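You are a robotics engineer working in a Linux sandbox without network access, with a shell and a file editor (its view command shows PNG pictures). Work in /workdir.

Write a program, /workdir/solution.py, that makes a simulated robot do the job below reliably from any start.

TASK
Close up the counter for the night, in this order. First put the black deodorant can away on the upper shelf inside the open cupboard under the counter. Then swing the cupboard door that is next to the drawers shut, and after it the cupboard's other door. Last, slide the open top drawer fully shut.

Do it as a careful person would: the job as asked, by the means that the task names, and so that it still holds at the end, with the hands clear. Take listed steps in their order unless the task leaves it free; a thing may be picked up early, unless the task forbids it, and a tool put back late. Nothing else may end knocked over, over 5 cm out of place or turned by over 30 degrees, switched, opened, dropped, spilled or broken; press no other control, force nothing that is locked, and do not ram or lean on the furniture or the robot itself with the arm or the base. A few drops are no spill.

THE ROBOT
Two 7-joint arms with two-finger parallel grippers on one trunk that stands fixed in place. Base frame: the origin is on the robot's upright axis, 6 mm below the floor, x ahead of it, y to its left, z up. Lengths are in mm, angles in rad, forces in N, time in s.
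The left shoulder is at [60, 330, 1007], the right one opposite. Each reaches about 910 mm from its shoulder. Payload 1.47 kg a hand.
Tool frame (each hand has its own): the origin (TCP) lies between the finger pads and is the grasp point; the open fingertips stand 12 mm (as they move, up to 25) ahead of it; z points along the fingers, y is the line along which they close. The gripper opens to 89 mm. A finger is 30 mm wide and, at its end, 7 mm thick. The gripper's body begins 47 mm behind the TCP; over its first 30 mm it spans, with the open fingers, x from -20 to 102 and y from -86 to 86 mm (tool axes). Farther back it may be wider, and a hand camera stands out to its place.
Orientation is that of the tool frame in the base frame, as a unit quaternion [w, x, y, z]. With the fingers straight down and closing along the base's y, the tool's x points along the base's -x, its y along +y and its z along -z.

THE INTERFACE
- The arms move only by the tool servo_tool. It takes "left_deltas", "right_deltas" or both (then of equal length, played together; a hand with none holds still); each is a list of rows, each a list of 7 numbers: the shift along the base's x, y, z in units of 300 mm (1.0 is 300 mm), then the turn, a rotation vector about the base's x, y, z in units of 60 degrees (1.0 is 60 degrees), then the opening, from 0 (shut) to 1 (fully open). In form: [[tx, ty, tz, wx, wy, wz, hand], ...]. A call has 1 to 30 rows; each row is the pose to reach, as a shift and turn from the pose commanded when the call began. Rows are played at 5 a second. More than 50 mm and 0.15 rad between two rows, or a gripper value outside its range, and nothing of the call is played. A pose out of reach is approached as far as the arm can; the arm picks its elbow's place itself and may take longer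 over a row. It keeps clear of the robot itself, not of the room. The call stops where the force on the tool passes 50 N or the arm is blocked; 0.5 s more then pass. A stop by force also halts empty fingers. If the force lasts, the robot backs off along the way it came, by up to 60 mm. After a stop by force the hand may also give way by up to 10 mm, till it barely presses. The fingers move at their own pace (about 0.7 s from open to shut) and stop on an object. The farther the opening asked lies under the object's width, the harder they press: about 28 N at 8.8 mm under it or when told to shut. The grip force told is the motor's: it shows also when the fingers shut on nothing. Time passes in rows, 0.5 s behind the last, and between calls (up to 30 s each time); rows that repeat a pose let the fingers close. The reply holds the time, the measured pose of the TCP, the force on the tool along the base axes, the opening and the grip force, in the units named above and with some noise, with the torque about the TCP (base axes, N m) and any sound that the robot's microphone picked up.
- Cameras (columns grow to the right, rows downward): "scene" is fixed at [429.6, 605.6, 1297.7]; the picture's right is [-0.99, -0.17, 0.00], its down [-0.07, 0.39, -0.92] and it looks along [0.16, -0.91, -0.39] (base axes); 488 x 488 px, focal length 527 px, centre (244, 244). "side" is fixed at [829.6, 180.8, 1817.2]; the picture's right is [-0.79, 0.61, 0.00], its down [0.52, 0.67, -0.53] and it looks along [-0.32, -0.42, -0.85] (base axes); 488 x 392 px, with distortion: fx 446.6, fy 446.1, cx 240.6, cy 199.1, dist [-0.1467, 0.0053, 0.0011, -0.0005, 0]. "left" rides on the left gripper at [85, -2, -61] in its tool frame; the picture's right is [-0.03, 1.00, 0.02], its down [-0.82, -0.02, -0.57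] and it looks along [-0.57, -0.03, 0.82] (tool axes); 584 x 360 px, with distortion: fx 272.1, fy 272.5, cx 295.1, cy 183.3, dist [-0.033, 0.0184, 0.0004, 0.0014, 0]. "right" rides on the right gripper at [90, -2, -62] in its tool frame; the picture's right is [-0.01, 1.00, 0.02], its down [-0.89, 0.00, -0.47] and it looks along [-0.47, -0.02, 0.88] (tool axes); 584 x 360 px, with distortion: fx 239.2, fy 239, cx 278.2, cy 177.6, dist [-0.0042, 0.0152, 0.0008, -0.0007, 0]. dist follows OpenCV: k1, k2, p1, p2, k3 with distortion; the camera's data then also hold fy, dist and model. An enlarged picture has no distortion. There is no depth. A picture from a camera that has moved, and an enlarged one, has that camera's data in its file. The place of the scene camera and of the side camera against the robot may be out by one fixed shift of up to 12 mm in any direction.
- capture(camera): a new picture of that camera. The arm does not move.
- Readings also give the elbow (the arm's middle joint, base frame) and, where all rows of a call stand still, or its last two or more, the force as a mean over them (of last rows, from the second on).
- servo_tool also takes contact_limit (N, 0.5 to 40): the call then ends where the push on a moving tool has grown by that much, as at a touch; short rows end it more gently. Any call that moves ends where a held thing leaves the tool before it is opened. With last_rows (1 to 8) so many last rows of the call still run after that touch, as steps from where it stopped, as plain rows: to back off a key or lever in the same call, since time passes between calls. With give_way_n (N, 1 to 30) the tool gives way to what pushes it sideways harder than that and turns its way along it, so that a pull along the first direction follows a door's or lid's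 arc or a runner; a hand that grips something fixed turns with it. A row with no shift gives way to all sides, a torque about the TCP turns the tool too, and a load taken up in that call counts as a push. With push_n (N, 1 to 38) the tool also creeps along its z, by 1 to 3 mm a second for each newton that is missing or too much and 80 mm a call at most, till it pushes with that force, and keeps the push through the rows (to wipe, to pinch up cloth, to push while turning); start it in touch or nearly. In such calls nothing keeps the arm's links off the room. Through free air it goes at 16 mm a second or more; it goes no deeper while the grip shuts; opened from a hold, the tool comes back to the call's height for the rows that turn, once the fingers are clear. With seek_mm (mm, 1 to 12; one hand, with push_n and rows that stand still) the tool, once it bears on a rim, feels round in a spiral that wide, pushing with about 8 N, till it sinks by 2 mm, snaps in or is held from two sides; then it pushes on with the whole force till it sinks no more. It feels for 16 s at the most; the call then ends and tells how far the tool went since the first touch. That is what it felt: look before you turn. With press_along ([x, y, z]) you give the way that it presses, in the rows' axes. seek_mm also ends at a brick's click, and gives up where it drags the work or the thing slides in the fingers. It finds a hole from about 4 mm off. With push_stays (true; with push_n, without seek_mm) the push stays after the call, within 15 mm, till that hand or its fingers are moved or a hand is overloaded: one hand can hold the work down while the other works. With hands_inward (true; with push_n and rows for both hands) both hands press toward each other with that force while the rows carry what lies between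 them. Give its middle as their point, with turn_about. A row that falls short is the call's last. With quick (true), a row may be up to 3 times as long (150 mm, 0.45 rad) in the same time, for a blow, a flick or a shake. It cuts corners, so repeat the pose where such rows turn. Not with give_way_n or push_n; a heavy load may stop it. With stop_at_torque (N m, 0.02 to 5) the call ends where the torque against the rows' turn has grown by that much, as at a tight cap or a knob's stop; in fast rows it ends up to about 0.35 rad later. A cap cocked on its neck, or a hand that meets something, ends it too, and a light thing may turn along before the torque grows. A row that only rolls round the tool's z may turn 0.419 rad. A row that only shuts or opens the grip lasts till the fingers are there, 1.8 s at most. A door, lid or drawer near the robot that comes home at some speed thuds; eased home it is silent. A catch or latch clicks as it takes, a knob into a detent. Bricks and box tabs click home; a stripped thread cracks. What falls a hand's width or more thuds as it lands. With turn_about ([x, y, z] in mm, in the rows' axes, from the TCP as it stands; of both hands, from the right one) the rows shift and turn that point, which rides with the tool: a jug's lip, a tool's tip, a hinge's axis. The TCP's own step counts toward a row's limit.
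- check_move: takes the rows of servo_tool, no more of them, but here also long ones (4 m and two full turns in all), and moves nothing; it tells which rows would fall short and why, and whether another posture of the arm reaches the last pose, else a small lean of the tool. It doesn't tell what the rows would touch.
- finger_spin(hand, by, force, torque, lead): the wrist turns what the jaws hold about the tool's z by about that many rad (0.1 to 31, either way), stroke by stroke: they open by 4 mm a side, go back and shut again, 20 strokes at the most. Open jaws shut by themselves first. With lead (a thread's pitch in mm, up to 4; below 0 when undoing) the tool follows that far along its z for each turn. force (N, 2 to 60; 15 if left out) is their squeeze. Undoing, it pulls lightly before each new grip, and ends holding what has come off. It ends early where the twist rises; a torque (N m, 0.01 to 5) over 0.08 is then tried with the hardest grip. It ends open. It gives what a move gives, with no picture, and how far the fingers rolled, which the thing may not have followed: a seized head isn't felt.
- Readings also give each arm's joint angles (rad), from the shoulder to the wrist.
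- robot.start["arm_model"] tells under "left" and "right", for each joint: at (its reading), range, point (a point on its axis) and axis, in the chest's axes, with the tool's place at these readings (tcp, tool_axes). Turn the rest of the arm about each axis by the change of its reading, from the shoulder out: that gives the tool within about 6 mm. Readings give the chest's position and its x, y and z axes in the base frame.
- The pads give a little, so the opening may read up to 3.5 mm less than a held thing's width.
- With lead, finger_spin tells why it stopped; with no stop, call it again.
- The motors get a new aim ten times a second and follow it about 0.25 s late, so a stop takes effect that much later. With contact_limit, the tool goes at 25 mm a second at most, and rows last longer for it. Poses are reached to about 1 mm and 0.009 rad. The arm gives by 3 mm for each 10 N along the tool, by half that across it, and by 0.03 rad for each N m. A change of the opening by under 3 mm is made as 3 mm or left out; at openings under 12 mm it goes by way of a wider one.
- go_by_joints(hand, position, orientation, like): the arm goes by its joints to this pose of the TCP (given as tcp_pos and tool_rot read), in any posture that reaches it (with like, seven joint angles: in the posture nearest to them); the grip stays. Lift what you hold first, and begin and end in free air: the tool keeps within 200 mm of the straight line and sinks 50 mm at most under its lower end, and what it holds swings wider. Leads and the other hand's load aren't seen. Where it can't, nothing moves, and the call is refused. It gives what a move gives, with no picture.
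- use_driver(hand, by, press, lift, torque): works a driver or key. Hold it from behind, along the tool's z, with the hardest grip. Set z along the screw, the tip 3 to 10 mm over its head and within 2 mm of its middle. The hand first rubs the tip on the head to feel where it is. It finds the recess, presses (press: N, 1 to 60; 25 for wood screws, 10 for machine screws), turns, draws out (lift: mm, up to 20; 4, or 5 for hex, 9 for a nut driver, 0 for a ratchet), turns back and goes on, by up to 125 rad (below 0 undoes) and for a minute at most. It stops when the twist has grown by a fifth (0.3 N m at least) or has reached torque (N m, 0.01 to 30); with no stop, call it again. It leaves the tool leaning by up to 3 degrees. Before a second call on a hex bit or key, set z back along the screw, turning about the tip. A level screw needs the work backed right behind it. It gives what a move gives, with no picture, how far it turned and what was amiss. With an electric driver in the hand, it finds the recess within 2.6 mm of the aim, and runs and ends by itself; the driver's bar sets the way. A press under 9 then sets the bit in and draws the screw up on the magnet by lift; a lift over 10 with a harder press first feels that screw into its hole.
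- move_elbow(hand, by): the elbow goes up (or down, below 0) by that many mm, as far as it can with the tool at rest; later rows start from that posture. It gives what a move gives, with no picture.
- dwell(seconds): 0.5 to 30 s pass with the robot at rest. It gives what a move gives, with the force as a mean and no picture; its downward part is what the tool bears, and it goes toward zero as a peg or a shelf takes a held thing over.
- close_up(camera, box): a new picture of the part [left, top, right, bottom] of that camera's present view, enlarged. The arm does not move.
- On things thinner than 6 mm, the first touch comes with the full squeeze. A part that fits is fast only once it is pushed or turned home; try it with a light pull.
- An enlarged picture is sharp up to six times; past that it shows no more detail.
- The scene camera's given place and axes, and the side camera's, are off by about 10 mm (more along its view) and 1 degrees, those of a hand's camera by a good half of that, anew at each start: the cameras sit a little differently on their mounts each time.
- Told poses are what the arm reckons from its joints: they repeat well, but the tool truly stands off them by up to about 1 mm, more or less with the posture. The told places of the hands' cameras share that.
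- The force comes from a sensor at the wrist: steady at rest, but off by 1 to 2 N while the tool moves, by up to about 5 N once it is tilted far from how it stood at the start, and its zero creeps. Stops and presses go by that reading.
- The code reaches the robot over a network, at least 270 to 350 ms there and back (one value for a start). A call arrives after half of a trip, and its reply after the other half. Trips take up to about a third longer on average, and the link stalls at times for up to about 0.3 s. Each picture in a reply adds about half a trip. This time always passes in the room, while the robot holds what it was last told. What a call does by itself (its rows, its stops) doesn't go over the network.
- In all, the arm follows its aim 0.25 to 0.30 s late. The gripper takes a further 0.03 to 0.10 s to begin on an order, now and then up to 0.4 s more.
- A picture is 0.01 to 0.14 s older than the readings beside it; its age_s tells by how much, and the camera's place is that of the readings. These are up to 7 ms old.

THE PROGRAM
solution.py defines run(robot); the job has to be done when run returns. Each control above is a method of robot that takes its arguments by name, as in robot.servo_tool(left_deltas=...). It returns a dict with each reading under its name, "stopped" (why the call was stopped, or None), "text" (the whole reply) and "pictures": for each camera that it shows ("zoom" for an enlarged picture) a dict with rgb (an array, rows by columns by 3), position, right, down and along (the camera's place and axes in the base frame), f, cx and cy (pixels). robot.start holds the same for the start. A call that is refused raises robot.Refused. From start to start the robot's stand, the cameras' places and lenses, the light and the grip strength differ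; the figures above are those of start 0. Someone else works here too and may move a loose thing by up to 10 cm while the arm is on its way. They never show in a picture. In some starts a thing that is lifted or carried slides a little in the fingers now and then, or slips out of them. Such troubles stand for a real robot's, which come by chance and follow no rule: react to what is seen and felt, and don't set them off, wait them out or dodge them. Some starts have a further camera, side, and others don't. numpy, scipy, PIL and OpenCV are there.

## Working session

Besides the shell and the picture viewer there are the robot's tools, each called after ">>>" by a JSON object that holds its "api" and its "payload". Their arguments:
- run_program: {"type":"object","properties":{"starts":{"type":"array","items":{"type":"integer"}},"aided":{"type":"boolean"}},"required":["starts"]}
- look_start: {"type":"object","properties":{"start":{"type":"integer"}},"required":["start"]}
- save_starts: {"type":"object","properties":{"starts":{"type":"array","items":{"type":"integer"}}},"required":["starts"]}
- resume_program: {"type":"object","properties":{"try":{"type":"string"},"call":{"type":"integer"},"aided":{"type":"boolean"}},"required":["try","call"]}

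Start 0 reads:
clock: 0.0
left_tcp_pos: [319.8, -21.6, 1225.9]
left_tool_rot: [0.0, -0.001, 1.0, 0.001]
left_ft_force: [0.0, 0.0, 0.0]
left_ft_torque: [0.0, 0.0, 0.0]
left_gripper_width: 88.9
left_finger_force: 0.1
left_joint angles: [0.815, 0.012, 0.122, 1.264, -0.002, 1.866, -2.204]
left_elbow: [94.1, 285.1, 1299.2]
right_tcp_pos: [374.0, -471.9, 1133.4]
right_tool_rot: [-0.001, 0.0, 1.0, 0.0]
right_ft_force: [0.0, 0.0, 0.0]
right_ft_torque: [0.0, 0.0, 0.0]
right_gripper_width: 88.9
right_finger_force: 0.0
right_joint angles: [-1.079, -0.49, 0.464, 1.965, 0.213, 1.621, 2.491]
right_elbow: [35.0, -234.0, 1288.1]
chest position: [-0.0, -0.0, 1007.0]
chest axes: [[1.0, 0.0001, 0.0], [-0.0001, 1.0, 0.0], [0.0, 0.0, 1.0]]
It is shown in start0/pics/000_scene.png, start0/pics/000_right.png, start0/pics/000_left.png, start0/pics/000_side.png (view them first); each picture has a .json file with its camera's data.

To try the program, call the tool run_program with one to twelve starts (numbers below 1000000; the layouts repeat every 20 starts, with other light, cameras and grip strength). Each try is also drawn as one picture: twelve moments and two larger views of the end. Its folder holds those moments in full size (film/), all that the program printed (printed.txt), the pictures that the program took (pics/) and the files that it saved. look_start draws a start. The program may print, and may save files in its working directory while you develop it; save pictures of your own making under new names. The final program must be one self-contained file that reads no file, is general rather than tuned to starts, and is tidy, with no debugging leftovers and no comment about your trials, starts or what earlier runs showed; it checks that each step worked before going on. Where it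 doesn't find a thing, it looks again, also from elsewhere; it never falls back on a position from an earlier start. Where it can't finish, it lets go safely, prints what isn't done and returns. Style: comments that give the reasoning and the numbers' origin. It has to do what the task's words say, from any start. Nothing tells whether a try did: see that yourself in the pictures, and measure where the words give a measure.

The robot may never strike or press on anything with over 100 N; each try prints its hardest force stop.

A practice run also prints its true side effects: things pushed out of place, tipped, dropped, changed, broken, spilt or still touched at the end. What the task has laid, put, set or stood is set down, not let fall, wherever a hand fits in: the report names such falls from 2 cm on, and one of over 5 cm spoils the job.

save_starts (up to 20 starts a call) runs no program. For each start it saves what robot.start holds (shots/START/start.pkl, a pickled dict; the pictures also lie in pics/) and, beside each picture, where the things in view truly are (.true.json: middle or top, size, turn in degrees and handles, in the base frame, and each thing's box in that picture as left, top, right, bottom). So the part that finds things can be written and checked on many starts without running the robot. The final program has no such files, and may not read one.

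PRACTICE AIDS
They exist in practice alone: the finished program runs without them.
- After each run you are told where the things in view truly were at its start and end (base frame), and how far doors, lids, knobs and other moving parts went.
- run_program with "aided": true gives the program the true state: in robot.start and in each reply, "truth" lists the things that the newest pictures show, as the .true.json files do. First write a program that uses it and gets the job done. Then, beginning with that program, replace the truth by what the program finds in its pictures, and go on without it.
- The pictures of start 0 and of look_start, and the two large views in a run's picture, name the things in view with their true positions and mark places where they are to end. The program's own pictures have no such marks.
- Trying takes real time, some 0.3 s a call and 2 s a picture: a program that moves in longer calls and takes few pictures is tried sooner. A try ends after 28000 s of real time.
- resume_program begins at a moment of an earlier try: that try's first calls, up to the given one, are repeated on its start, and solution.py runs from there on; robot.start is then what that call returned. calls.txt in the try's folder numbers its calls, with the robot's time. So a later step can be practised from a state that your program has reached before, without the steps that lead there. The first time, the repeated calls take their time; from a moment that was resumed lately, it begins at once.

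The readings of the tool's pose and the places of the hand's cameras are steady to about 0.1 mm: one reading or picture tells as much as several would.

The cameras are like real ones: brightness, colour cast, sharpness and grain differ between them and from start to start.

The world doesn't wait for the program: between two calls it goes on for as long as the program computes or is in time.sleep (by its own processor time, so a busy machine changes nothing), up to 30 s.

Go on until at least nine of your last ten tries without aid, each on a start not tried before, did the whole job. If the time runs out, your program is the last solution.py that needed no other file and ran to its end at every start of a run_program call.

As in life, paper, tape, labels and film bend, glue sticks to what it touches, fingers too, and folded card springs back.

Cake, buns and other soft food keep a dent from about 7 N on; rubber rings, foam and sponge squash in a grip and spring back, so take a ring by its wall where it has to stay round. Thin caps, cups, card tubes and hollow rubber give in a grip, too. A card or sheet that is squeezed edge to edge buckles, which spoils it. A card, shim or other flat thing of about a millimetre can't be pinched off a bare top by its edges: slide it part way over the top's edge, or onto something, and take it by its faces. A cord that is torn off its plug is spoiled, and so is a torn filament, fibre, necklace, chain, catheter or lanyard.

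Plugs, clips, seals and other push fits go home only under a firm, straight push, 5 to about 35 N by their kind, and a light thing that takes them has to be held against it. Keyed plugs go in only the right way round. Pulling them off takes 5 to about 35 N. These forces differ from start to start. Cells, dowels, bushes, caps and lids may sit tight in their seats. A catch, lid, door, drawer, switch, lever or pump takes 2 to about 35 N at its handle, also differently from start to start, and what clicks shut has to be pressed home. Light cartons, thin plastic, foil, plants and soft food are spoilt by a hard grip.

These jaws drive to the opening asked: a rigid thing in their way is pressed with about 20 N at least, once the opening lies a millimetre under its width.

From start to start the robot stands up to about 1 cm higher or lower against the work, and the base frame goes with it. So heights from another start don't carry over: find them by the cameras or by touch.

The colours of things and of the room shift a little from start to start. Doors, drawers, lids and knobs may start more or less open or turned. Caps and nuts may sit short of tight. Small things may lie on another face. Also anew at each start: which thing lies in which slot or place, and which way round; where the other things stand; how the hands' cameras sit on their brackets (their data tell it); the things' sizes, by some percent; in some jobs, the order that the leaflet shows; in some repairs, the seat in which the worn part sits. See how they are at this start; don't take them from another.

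```bash
cd /workdir; ls -laR . | head -50; cat start0/pics/*.json; nproc; python3 -V
```

```text
.:
total 16
drwxr-xr-x  4 agent agent 4096 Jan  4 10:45 .
drwxr-xr-x 22 root  root  4096 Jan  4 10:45 ..
drwxr-xr-x  2 agent agent 4096 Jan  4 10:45 pics
drwxr-xr-x  3 agent agent 4096 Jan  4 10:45 start0

./pics:
total 8
drwxr-xr-x 2 agent agent 4096 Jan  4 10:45 .
drwxr-xr-x 4 agent agent 4096 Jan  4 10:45 ..

./start0:
total 12
drwxr-xr-x 3 agent agent 4096 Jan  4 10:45 .
drwxr-xr-x 4 agent agent 4096 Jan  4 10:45 ..
drwxr-xr-x 2 agent agent 4096 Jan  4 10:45 pics

./start0/pics:
total 1284
drwxr-xr-x 2 agent agent   4096 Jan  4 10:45 .
drwxr-xr-x 3 agent agent   4096 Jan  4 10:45 ..
-rw-r--r-- 1 agent agent    273 Jan  1  1970 000_left.json
-rw-r--r-- 1 agent agent 318552 Jan  1  1970 000_left.png
-rw-r--r-- 1 agent agent    277 Jan  1  1970 000_right.json
-rw-r--r-- 1 agent agent 315507 Jan  1  1970 000_right.png
-rw-r--r-- 1 agent agent    196 Jan  1  1970 000_scene.json
-rw-r--r-- 1 agent agent 387685 Jan  1  1970 000_scene.png
-rw-r--r-- 1 agent agent    275 Jan  1  1970 000_side.json
-rw-r--r-- 1 agent agent 259058 Jan  1  1970 000_side.png
{"position": [233.4, -23.3, 1286.6], "right": [0.029, 0.9994, -0.0157], "down": [0.8187, -0.0147, 0.574], "along": [0.5736, -0.0295, -0.8187], "f": 272.1, "cx": 295.1, "cy": 183.3, "fy": 272.5, "dist": [-0.033, 0.0184, 0.0004, 0.0014, 0], "model": "radial", "age_s": 0.104}{"position": [283.7, -474.3, 1194.9], "right": [0.0113, 0.9997, -0.0194], "down": [0.8858, -0.001, 0.4642], "along": [0.4641, -0.0224, -0.8856], "f": 239.2, "cx": 278.2, "cy": 177.6, "fy": 239.0, "dist": [-0.0042, 0.0152, 0.0008, -0.0007, 0], "model": "radial", "age_s": 0.076}{"position": [429.6, 605.6, 1297.7], "right": [-0.9852, -0.1712, 0.0], "down": [-0.067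, 0.3855, -0.9203], "along": [0.1575, -0.9067, -0.3913], "f": 527.4, "cx": 244.0, "cy": 244.0, "age_s": 0.081}{"position": [829.6, 180.8, 1817.2], "right": [-0.7901, 0.6129, 0.0], "down": [0.5205, 0.6709, -0.5282], "along": [-0.3237, -0.4173, -0.8491], "f": 446.6, "cx": 240.6, "cy": 199.1, "fy": 446.1, "dist": [-0.1467, 0.0053, 0.0011, -0.0005, 0], "model": "radial", "age_s": 0.085}2
Python 3.13.15
```

View /workdir/start0/pics/000_scene.png

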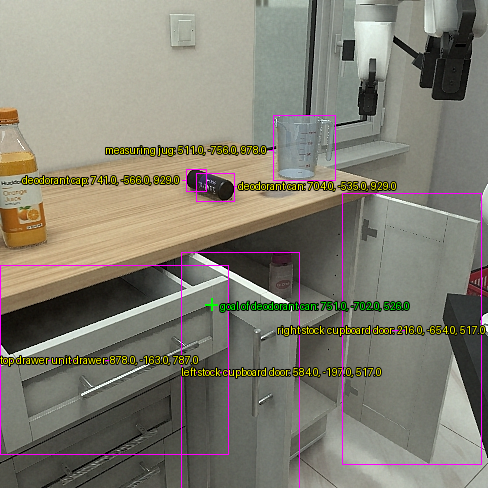

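View /workdir/start0/pics/000_right.png

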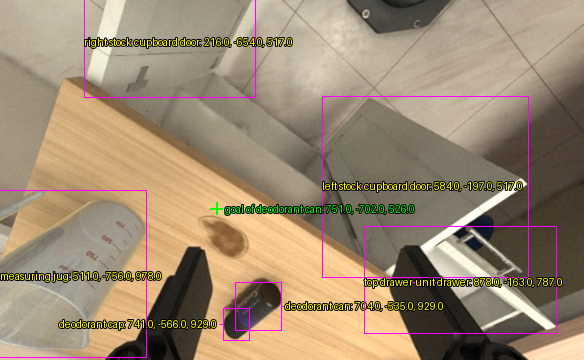

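View /workdir/start0/pics/000_left.png

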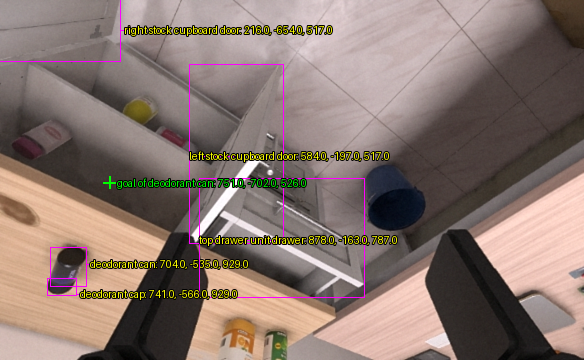

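View /workdir/start0/pics/000_side.png

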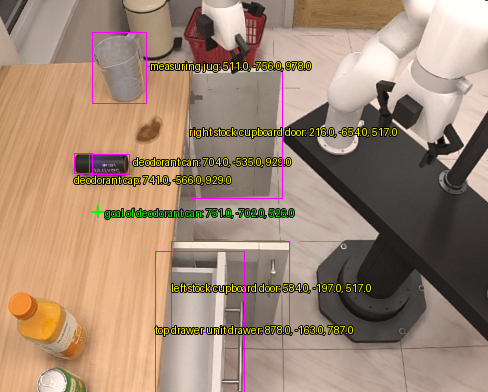

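>>> {"api": "save_starts", "payload": {"starts": [0,1,2,3,4,5,6,7,8,9,10,11,12,13,14,15,16,17,18,19]}}

```text
shots/0: start.pkl, pics/000_scene.true.json, pics/000_right.true.json, pics/000_left.true.json, pics/000_side.true.json
shots/1: start.pkl, pics/000_scene.true.json, pics/000_right.true.json, pics/000_left.true.json, pics/000_side.true.json
shots/2: start.pkl, pics/000_scene.true.json, pics/000_right.true.json, pics/000_left.true.json, pics/000_side.true.json
shots/3: start.pkl, pics/000_scene.true.json, pics/000_right.true.json, pics/000_left.true.json
shots/4: start.pkl, pics/000_scene.true.json, pics/000_right.true.json, pics/000_left.true.json, pics/000_side.true.json
shots/5: start.pkl, pics/000_scene.true.json, pics/000_right.true.json, pics/000_left.true.json, pics/000_side.true.json
shots/6: start.pkl, pics/000_scene.true.json, pics/000_right.true.json, pics/000_left.true.json, pics/000_side.true.json
shots/7: start.pkl, pics/000_scene.true.json, pics/000_right.true.json, pics/000_left.true.json, pics/000_side.true.json
shots/8: start.pkl, pics/000_scene.true.json, pics/000_right.true.json, pics/000_left.true.json, pics/000_side.true.json
shots/9: start.pkl, pics/000_scene.true.json, pics/000_right.true.json, pics/000_left.true.json, pics/000_side.true.json
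shots/10: start.pkl, pics/000_scene.true.json, pics/000_right.true.json, pics/000_left.true.json, pics/000_side.true.json
shots/11: start.pkl, pics/000_scene.true.json, pics/000_right.true.json, pics/000_left.true.json, pics/000_side.true.json
shots/12: start.pkl, pics/000_scene.true.json, pics/000_right.true.json, pics/000_left.true.json, pics/000_side.true.json
shots/13: start.pkl, pics/000_scene.true.json, pics/000_right.true.json, pics/000_left.true.json
shots/14: start.pkl, pics/000_scene.true.json, pics/000_right.true.json, pics/000_left.true.json
shots/15: start.pkl, pics/000_scene.true.json, pics/000_right.true.json, pics/000_left.true.json, pics/000_side.true.json
shots/16: start.pkl, pics/000_scene.true.json, pics/000_right.true.json, pics/000_left.true.json
shots/17: start.pkl, pics/000_scene.true.json, pics/000_right.true.json, pics/000_left.true.json, pics/000_side.true.json
shots/18: start.pkl, pics/000_scene.true.json, pics/000_right.true.json, pics/000_left.true.json, pics/000_side.true.json
shots/19: start.pkl, pics/000_scene.true.json, pics/000_right.true.json, pics/000_left.true.json
```

```bash
cd /workdir; ls shots/0/pics; cat shots/0/pics/*.true.json; python3 -c "
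import pickle
d=pickle.load(open('shots/0/start.pkl','rb'))
for k,v in d.items():
    if k=='pictures':
        for c,p in v.items(): print(c,{a:(b if a!='rgb' else b.shape) for a,b in p.items()})
    else: print(k,v)
"; pip list 2>/dev/null
```

```text
000_left.json
000_left.png
000_left.true.json
000_right.json
000_right.png
000_right.true.json
000_scene.json
000_scene.png
000_scene.true.json
000_side.json
000_side.png
000_side.true.json
{"time_s": 0.0, "things": [{"name": "deodorant can", "centre": [704.0, -535.0, 929.0], "size": [47.0, 47.0, 112.0], "yaw": 51.0, "tilt": 90, "foot_top_z": [904.0, 954.0], "box": [50, 247, 86, 286]}, {"name": "top stock cupboard shelf", "top": [751.0, -702.0, 526.0], "size": [554.0, 524.0], "yaw": -129.0}, {"name": "left stock cupboard door", "centre": [584.0, -197.0, 517.0], "handles": [[526.0, -90.0, 753.0]], "moves": "turns", "axis": [0.0, 0.0, -1.0], "pivot": [706.0, -284.0, 515.0], "now": 90.0, "shut_open": [0.0, 108.0], "box": [189, 64, 283, 243]}, {"name": "right stock cupboard door", "centre": [216.0, -654.0, 517.0], "handles": [[98.0, -627.0, 753.0]], "moves": "turns", "axis": [0.0, 0.0, 1.0], "pivot": [333.0, -747.0, 515.0], "now": 93.5, "shut_open": [0.0, 108.0], "box": [-7, -3, 120, 61]}, {"name": "top drawer unit drawer", "centre": [878.0, -163.0, 787.0], "handles": [[686.0, -8.0, 803.0]], "moves": "slides", "axis": [-0.78, 0.63, 0.0], "now": 150.0, "shut_open": [0.0, 475.0], "box": [199, 178, 364, 297]}, {"name": "measuring jug", "centre": [511.0, -756.0, 978.0], "size": [173.0, 120.0, 145.0], "yaw": -149.0, "tilt": 0, "foot_top_z": [906.0, 1051.0], "handles": [[442.0, -797.0, 986.0]]}, {"name": "deodorant cap", "centre": [741.0, -566.0, 929.0], "size": [48.0, 47.0, 39.0], "yaw": 51.0, "tilt": 90, "foot_top_z": [904.0, 954.0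], "box": [47, 278, 76, 295]}]}{"time_s": 0.0, "things": [{"name": "deodorant can", "centre": [704.0, -535.0, 929.0], "size": [47.0, 47.0, 112.0], "yaw": 51.0, "tilt": 90, "foot_top_z": [904.0, 954.0], "box": [235, 282, 281, 330]}, {"name": "top stock cupboard shelf", "top": [751.0, -702.0, 526.0], "size": [554.0, 524.0], "yaw": -129.0}, {"name": "left stock cupboard door", "centre": [584.0, -197.0, 517.0], "handles": [[526.0, -90.0, 753.0]], "moves": "turns", "axis": [0.0, 0.0, -1.0], "pivot": [706.0, -284.0, 515.0], "now": 90.0, "shut_open": [0.0, 108.0], "box": [322, 96, 528, 277]}, {"name": "right stock cupboard door", "centre": [216.0, -654.0, 517.0], "handles": [[98.0, -627.0, 753.0]], "moves": "turns", "axis": [0.0, 0.0, 1.0], "pivot": [333.0, -747.0, 515.0], "now": 93.5, "shut_open": [0.0, 108.0], "box": [84, -9, 255, 97]}, {"name": "top drawer unit drawer", "centre": [878.0, -163.0, 787.0], "handles": [[686.0, -8.0, 803.0]], "moves": "slides", "axis": [-0.78, 0.63, 0.0], "now": 150.0, "shut_open": [0.0, 475.0], "box": [364, 226, 556, 333]}, {"name": "measuring jug", "centre": [511.0, -756.0, 978.0], "size": [173.0, 120.0, 145.0], "yaw": -149.0, "tilt": 0, "foot_top_z": [906.0, 1051.0], "handles": [[442.0, -797.0, 986.0]], "box": [-38, 190, 146, 357]}, {"name": "deodorant cap", "centre": [741.0, -566.0, 929.0], "size": [48.0, 47.0, 39.0], "yaw": 51.0, "tilt": 90, "foot_top_z": [904.0, 954.0], "box": [223, 308, 249, 340]}]}{"time_s": 0.0, "things": [{"name": "deodorant can", "centre": [704.0, -535.0, 929.0], "size": [47.0, 47.0, 112.0], "yaw": 51.0, "tilt": 90, "foot_top_z": [904.0, 954.0], "box": [196, 173, 234, 201]}, {"name": "top stock cupboard shelf", "top": [751.0, -702.0, 526.0], "size": [554.0, 524.0], "yaw": -129.0}, {"name": "left stock cupboard door", "centre":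 [584.0, -197.0, 517.0], "handles": [[526.0, -90.0, 753.0]], "moves": "turns", "axis": [0.0, 0.0, -1.0], "pivot": [706.0, -284.0, 515.0], "now": 90.0, "shut_open": [0.0, 108.0], "box": [181, 252, 299, 488]}, {"name": "right stock cupboard door", "centre": [216.0, -654.0, 517.0], "handles": [[98.0, -627.0, 753.0]], "moves": "turns", "axis": [0.0, 0.0, 1.0], "pivot": [333.0, -747.0, 515.0], "now": 93.5, "shut_open": [0.0, 108.0], "box": [342, 193, 481, 464]}, {"name": "top drawer unit drawer", "centre": [878.0, -163.0, 787.0], "handles": [[686.0, -8.0, 803.0]], "moves": "slides", "axis": [-0.78, 0.63, 0.0], "now": 150.0, "shut_open": [0.0, 475.0], "box": [0, 265, 228, 454]}, {"name": "measuring jug", "centre": [511.0, -756.0, 978.0], "size": [173.0, 120.0, 145.0], "yaw": -149.0, "tilt": 0, "foot_top_z": [906.0, 1051.0], "handles": [[442.0, -797.0, 986.0]], "box": [273, 115, 335, 180]}, {"name": "deodorant cap", "centre": [741.0, -566.0, 929.0], "size": [48.0, 47.0, 39.0], "yaw": 51.0, "tilt": 90, "foot_top_z": [904.0, 954.0], "box": [186, 169, 206, 191]}]}{"time_s": 0.0, "things": [{"name": "deodorant can", "centre": [704.0, -535.0, 929.0], "size": [47.0, 47.0, 112.0], "yaw": 51.0, "tilt": 90, "foot_top_z": [904.0, 954.0], "box": [89, 154, 129, 174]}, {"name": "top stock cupboard shelf", "top": [751.0, -702.0, 526.0], "size": [554.0, 524.0], "yaw": -129.0}, {"name": "left stock cupboard door", "centre": [584.0, -197.0, 517.0], "handles": [[526.0, -90.0, 753.0]], "moves": "turns", "axis": [0.0, 0.0, -1.0], "pivot": [706.0, -284.0, 515.0], "now": 90.0, "shut_open": [0.0, 108.0], "box": [171, 241, 289, 332]}, {"name": "right stock cupboard door", "centre": [216.0, -654.0, 517.0], "handles": [[98.0, -627.0, 753.0]], "moves": "turns", "axis": [0.0, 0.0, 1.0], "pivot": [333.0, -747.0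, 515.0], "now": 93.5, "shut_open": [0.0, 108.0], "box": [189, 67, 282, 198]}, {"name": "top drawer unit drawer", "centre": [878.0, -163.0, 787.0], "handles": [[686.0, -8.0, 803.0]], "moves": "slides", "axis": [-0.78, 0.63, 0.0], "now": 150.0, "shut_open": [0.0, 475.0], "box": [155, 251, 244, 410]}, {"name": "measuring jug", "centre": [511.0, -756.0, 978.0], "size": [173.0, 120.0, 145.0], "yaw": -149.0, "tilt": 0, "foot_top_z": [906.0, 1051.0], "handles": [[442.0, -797.0, 986.0]], "box": [92, 32, 146, 103]}, {"name": "deodorant cap", "centre": [741.0, -566.0, 929.0], "size": [48.0, 47.0, 39.0], "yaw": 51.0, "tilt": 90, "foot_top_z": [904.0, 954.0], "box": [74, 153, 92, 173]}]}stopped None
text clock: 0.0
left_tcp_pos: [319.8, -21.6, 1225.9]
left_tool_rot: [0.0, -0.001, 1.0, 0.001]
left_ft_force: [0.0, 0.0, 0.0]
left_ft_torque: [0.0, 0.0, 0.0]
left_gripper_width: 88.9
left_finger_force: 0.1
left_joint angles: [0.815, 0.012, 0.122, 1.264, -0.002, 1.866, -2.204]
left_elbow: [94.1, 285.1, 1299.2]
right_tcp_pos: [374.0, -471.9, 1133.4]
right_tool_rot: [-0.001, 0.0, 1.0, 0.0]
right_ft_force: [0.0, 0.0, 0.0]
right_ft_torque: [0.0, 0.0, 0.0]
right_gripper_width: 88.9
right_finger_force: 0.0
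right_joint angles: [-1.079, -0.49, 0.464, 1.965, 0.213, 1.621, 2.491]
right_elbow: [35.0, -234.0, 1288.1]
chest position: [-0.0, -0.0, 1007.0]
chest axes: [[1.0, 0.0001, 0.0], [-0.0001, 1.0, 0.0], [0.0, 0.0, 1.0]]
clock 0.0
left_tcp_pos [319.8, -21.6, 1225.9]
left_tool_rot [0.0, -0.001, 1.0, 0.001]
left_ft_force [0.0, 0.0, 0.0]
left_ft_torque [0.0, 0.0, 0.0]
left_gripper_width 88.9
left_finger_force 0.1
left_joint angles [0.815, 0.012, 0.122, 1.264, -0.002, 1.866, -2.204]
left_elbow [94.1, 285.1, 1299.2]
right_tcp_pos [374.0, -471.9, 1133.4]
right_tool_rot [-0.001, 0.0, 1.0, 0.0]
right_ft_force [0.0, 0.0, 0.0]
right_ft_torque [0.0, 0.0, 0.0]
right_gripper_width 88.9
right_finger_force 0.0
right_joint angles [-1.079, -0.49, 0.464, 1.965, 0.213, 1.621, 2.491]
right_elbow [35.0, -234.0, 1288.1]
chest position [-0.0, -0.0, 1007.0]
chest axes [[1.0, 0.0001, 0.0], [-0.0001, 1.0, 0.0], [0.0, 0.0, 1.0]]
scene {'position': array([ 429.6,  605.6, 1297.7]), 'right': array([-0.9852, -0.1712,  0.    ]), 'down': array([-0.067 ,  0.3855, -0.9203]), 'along': array([ 0.1575, -0.9067, -0.3913]), 'f': 527.4, 'cx': 244.0, 'cy': 244.0, 'age_s': 0.081, 'rgb': (488, 488, 3)}
right {'position': array([ 283.7, -474.3, 1194.9]), 'right': array([ 0.0113,  0.9997, -0.0194]), 'down': array([ 0.8858, -0.001 ,  0.4642]), 'along': array([ 0.4641, -0.0224, -0.8856]), 'f': 239.2, 'cx': 278.2, 'cy': 177.6, 'fy': 239.0, 'dist': array([-0.0042,  0.0152,  0.0008, -0.0007,  0.    ]), 'model': 'radial', 'age_s': 0.076, 'rgb': (360, 584, 3)}
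left {'position': array([ 233.4,  -23.3, 1286.6]), 'right': array([ 0.029 ,  0.9994, -0.0157]), 'down': array([ 0.8187, -0.0147,  0.574 ]), 'along': array([ 0.5736, -0.0295, -0.8187]), 'f': 272.1, 'cx': 295.1, 'cy': 183.3, 'fy': 272.5, 'dist': array([-0.033 ,  0.0184,  0.0004,  0.0014,  0.    ]), 'model': 'radial', 'age_s': 0.104, 'rgb': (360, 584, 3)}
side {'position': array([ 829.6,  180.8, 1817.2]), 'right': array([-0.7901,  0.6129,  0.    ]), 'down': array([ 0.5205,  0.6709, -0.5282]), 'along': array([-0.3237, -0.4173, -0.8491]), 'f': 446.6, 'cx': 240.6, 'cy': 199.1, 'fy': 446.1, 'dist': array([-0.1467,  0.0053,  0.0011, -0.0005,  0.    ]), 'model': 'radial', 'age_s': 0.085, 'rgb': (392, 488, 3)}
arm_model {'left': {'at': [0.81489, 0.01274, 0.12165, 1.26379, -0.00244, 1.86646, -2.20418], 'range': [[-3.05433, 3.05433], [-2.02458, 2.05949], [-3.05433, 3.05433], [-0.05236, 3.15905], [-3.05433, 3.05433], [-1.65806, 3.10669], [-3.05433, 3.05433]], 'point': [[60.0, 330.0, 0.0], [60.0, 330.0, 0.0], [62.6, 327.3, 293.0], [93.7, 285.0, 292.3], [274.8, 39.2, 465.9], [274.8, 39.2, 465.9], [319.8, -21.8, 368.8]], 'axis': [[0.0, 0.0, -1.0], [0.7277, 0.6859, 0.0], [-0.0088, 0.0093, -0.9999], [0.8056, 0.5925, -0.0016], [-0.5674, 0.7707, -0.2901], [0.8052, 0.593, 0.0007], [0.0002, -0.0015, 1.0]], 'slides': [False, False, False, False, False, False, False], 'tcp': [319.8, -21.6, 219.0], 'tool_axes': [[-1.0, -0.0014, 0.0002], [-0.0014, 1.0, 0.0015], [-0.0002, 0.0015, -1.0]]}, 'right': {'at': [-1.07896, -0.49061, 0.46461, 1.96507, 0.21293, 1.62193, 2.48971], 'range': [[-3.05433, 3.05433], [-2.02458, 2.05949], [-3.05433, 3.05433], [-0.05236, 3.15905], [-3.05433, 3.05433], [-1.65806, 3.10669], [-3.05433, 3.05433]], 'point': [[60.0, -330.0, 0.0], [60.0, -330.0, 0.0], [-5.2, -208.3, 258.4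], [35.1, -233.7, 280.6], [314.0, -425.9, 373.4], [314.0, -425.9, 373.4], [374.3, -472.0, 276.3]], 'axis': [[0.0, 0.0, 1.0], [0.8815, 0.4722, 0.0], [-0.2225, 0.4153, 0.8821], [0.6014, 0.7706, -0.2111], [0.7939, -0.6059, 0.0501], [0.6067, 0.7949, -0.0001], [-0.0009, 0.0005, -1.0]], 'slides': [False, False, False, False, False, False, False], 'tcp': [374.2, -471.9, 126.5], 'tool_axes': [[-1.0, 0.0001, 0.0009], [0.0001, 1.0, 0.0005], [-0.0009, 0.0005, -1.0]]}}
```

```bash
cd /workdir; mkdir -p dev out; cat > dev/mont.py <<'E'
import pickle,numpy as np,cv2
for cam in ['scene','right','left']:
  for part in range(2):
    ims=[]
    for s in range(part*10,part*10+10):
        d=pickle.load(open(f'shots/{s}/start.pkl','rb'))
        im=np.ascontiguousarray(d['pictures'][cam]['rgb'][...,::-1]).astype(np.uint8)
        cv2.putText(im,str(s),(5,25),0,0.9,(0,0,255),2)
        ims.append(im)
    H=max(i.shape[0] for i in ims);W=max(i.shape[1] for i in ims)
    nc=4 if cam=='scene' else 3
    nr=(len(ims)+nc-1)//nc
    M=np.zeros((H*nr,W*nc,3),np.uint8)
    for k,i in enumerate(ims): M[k//nc*H:k//nc*H+i.shape[0],k%nc*W:k%nc*W+i.shape[1]]=i
    cv2.imwrite(f'out/m_{cam}{part}.png',M)
E
python3 dev/mont.py
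```

```text
(no output)
```

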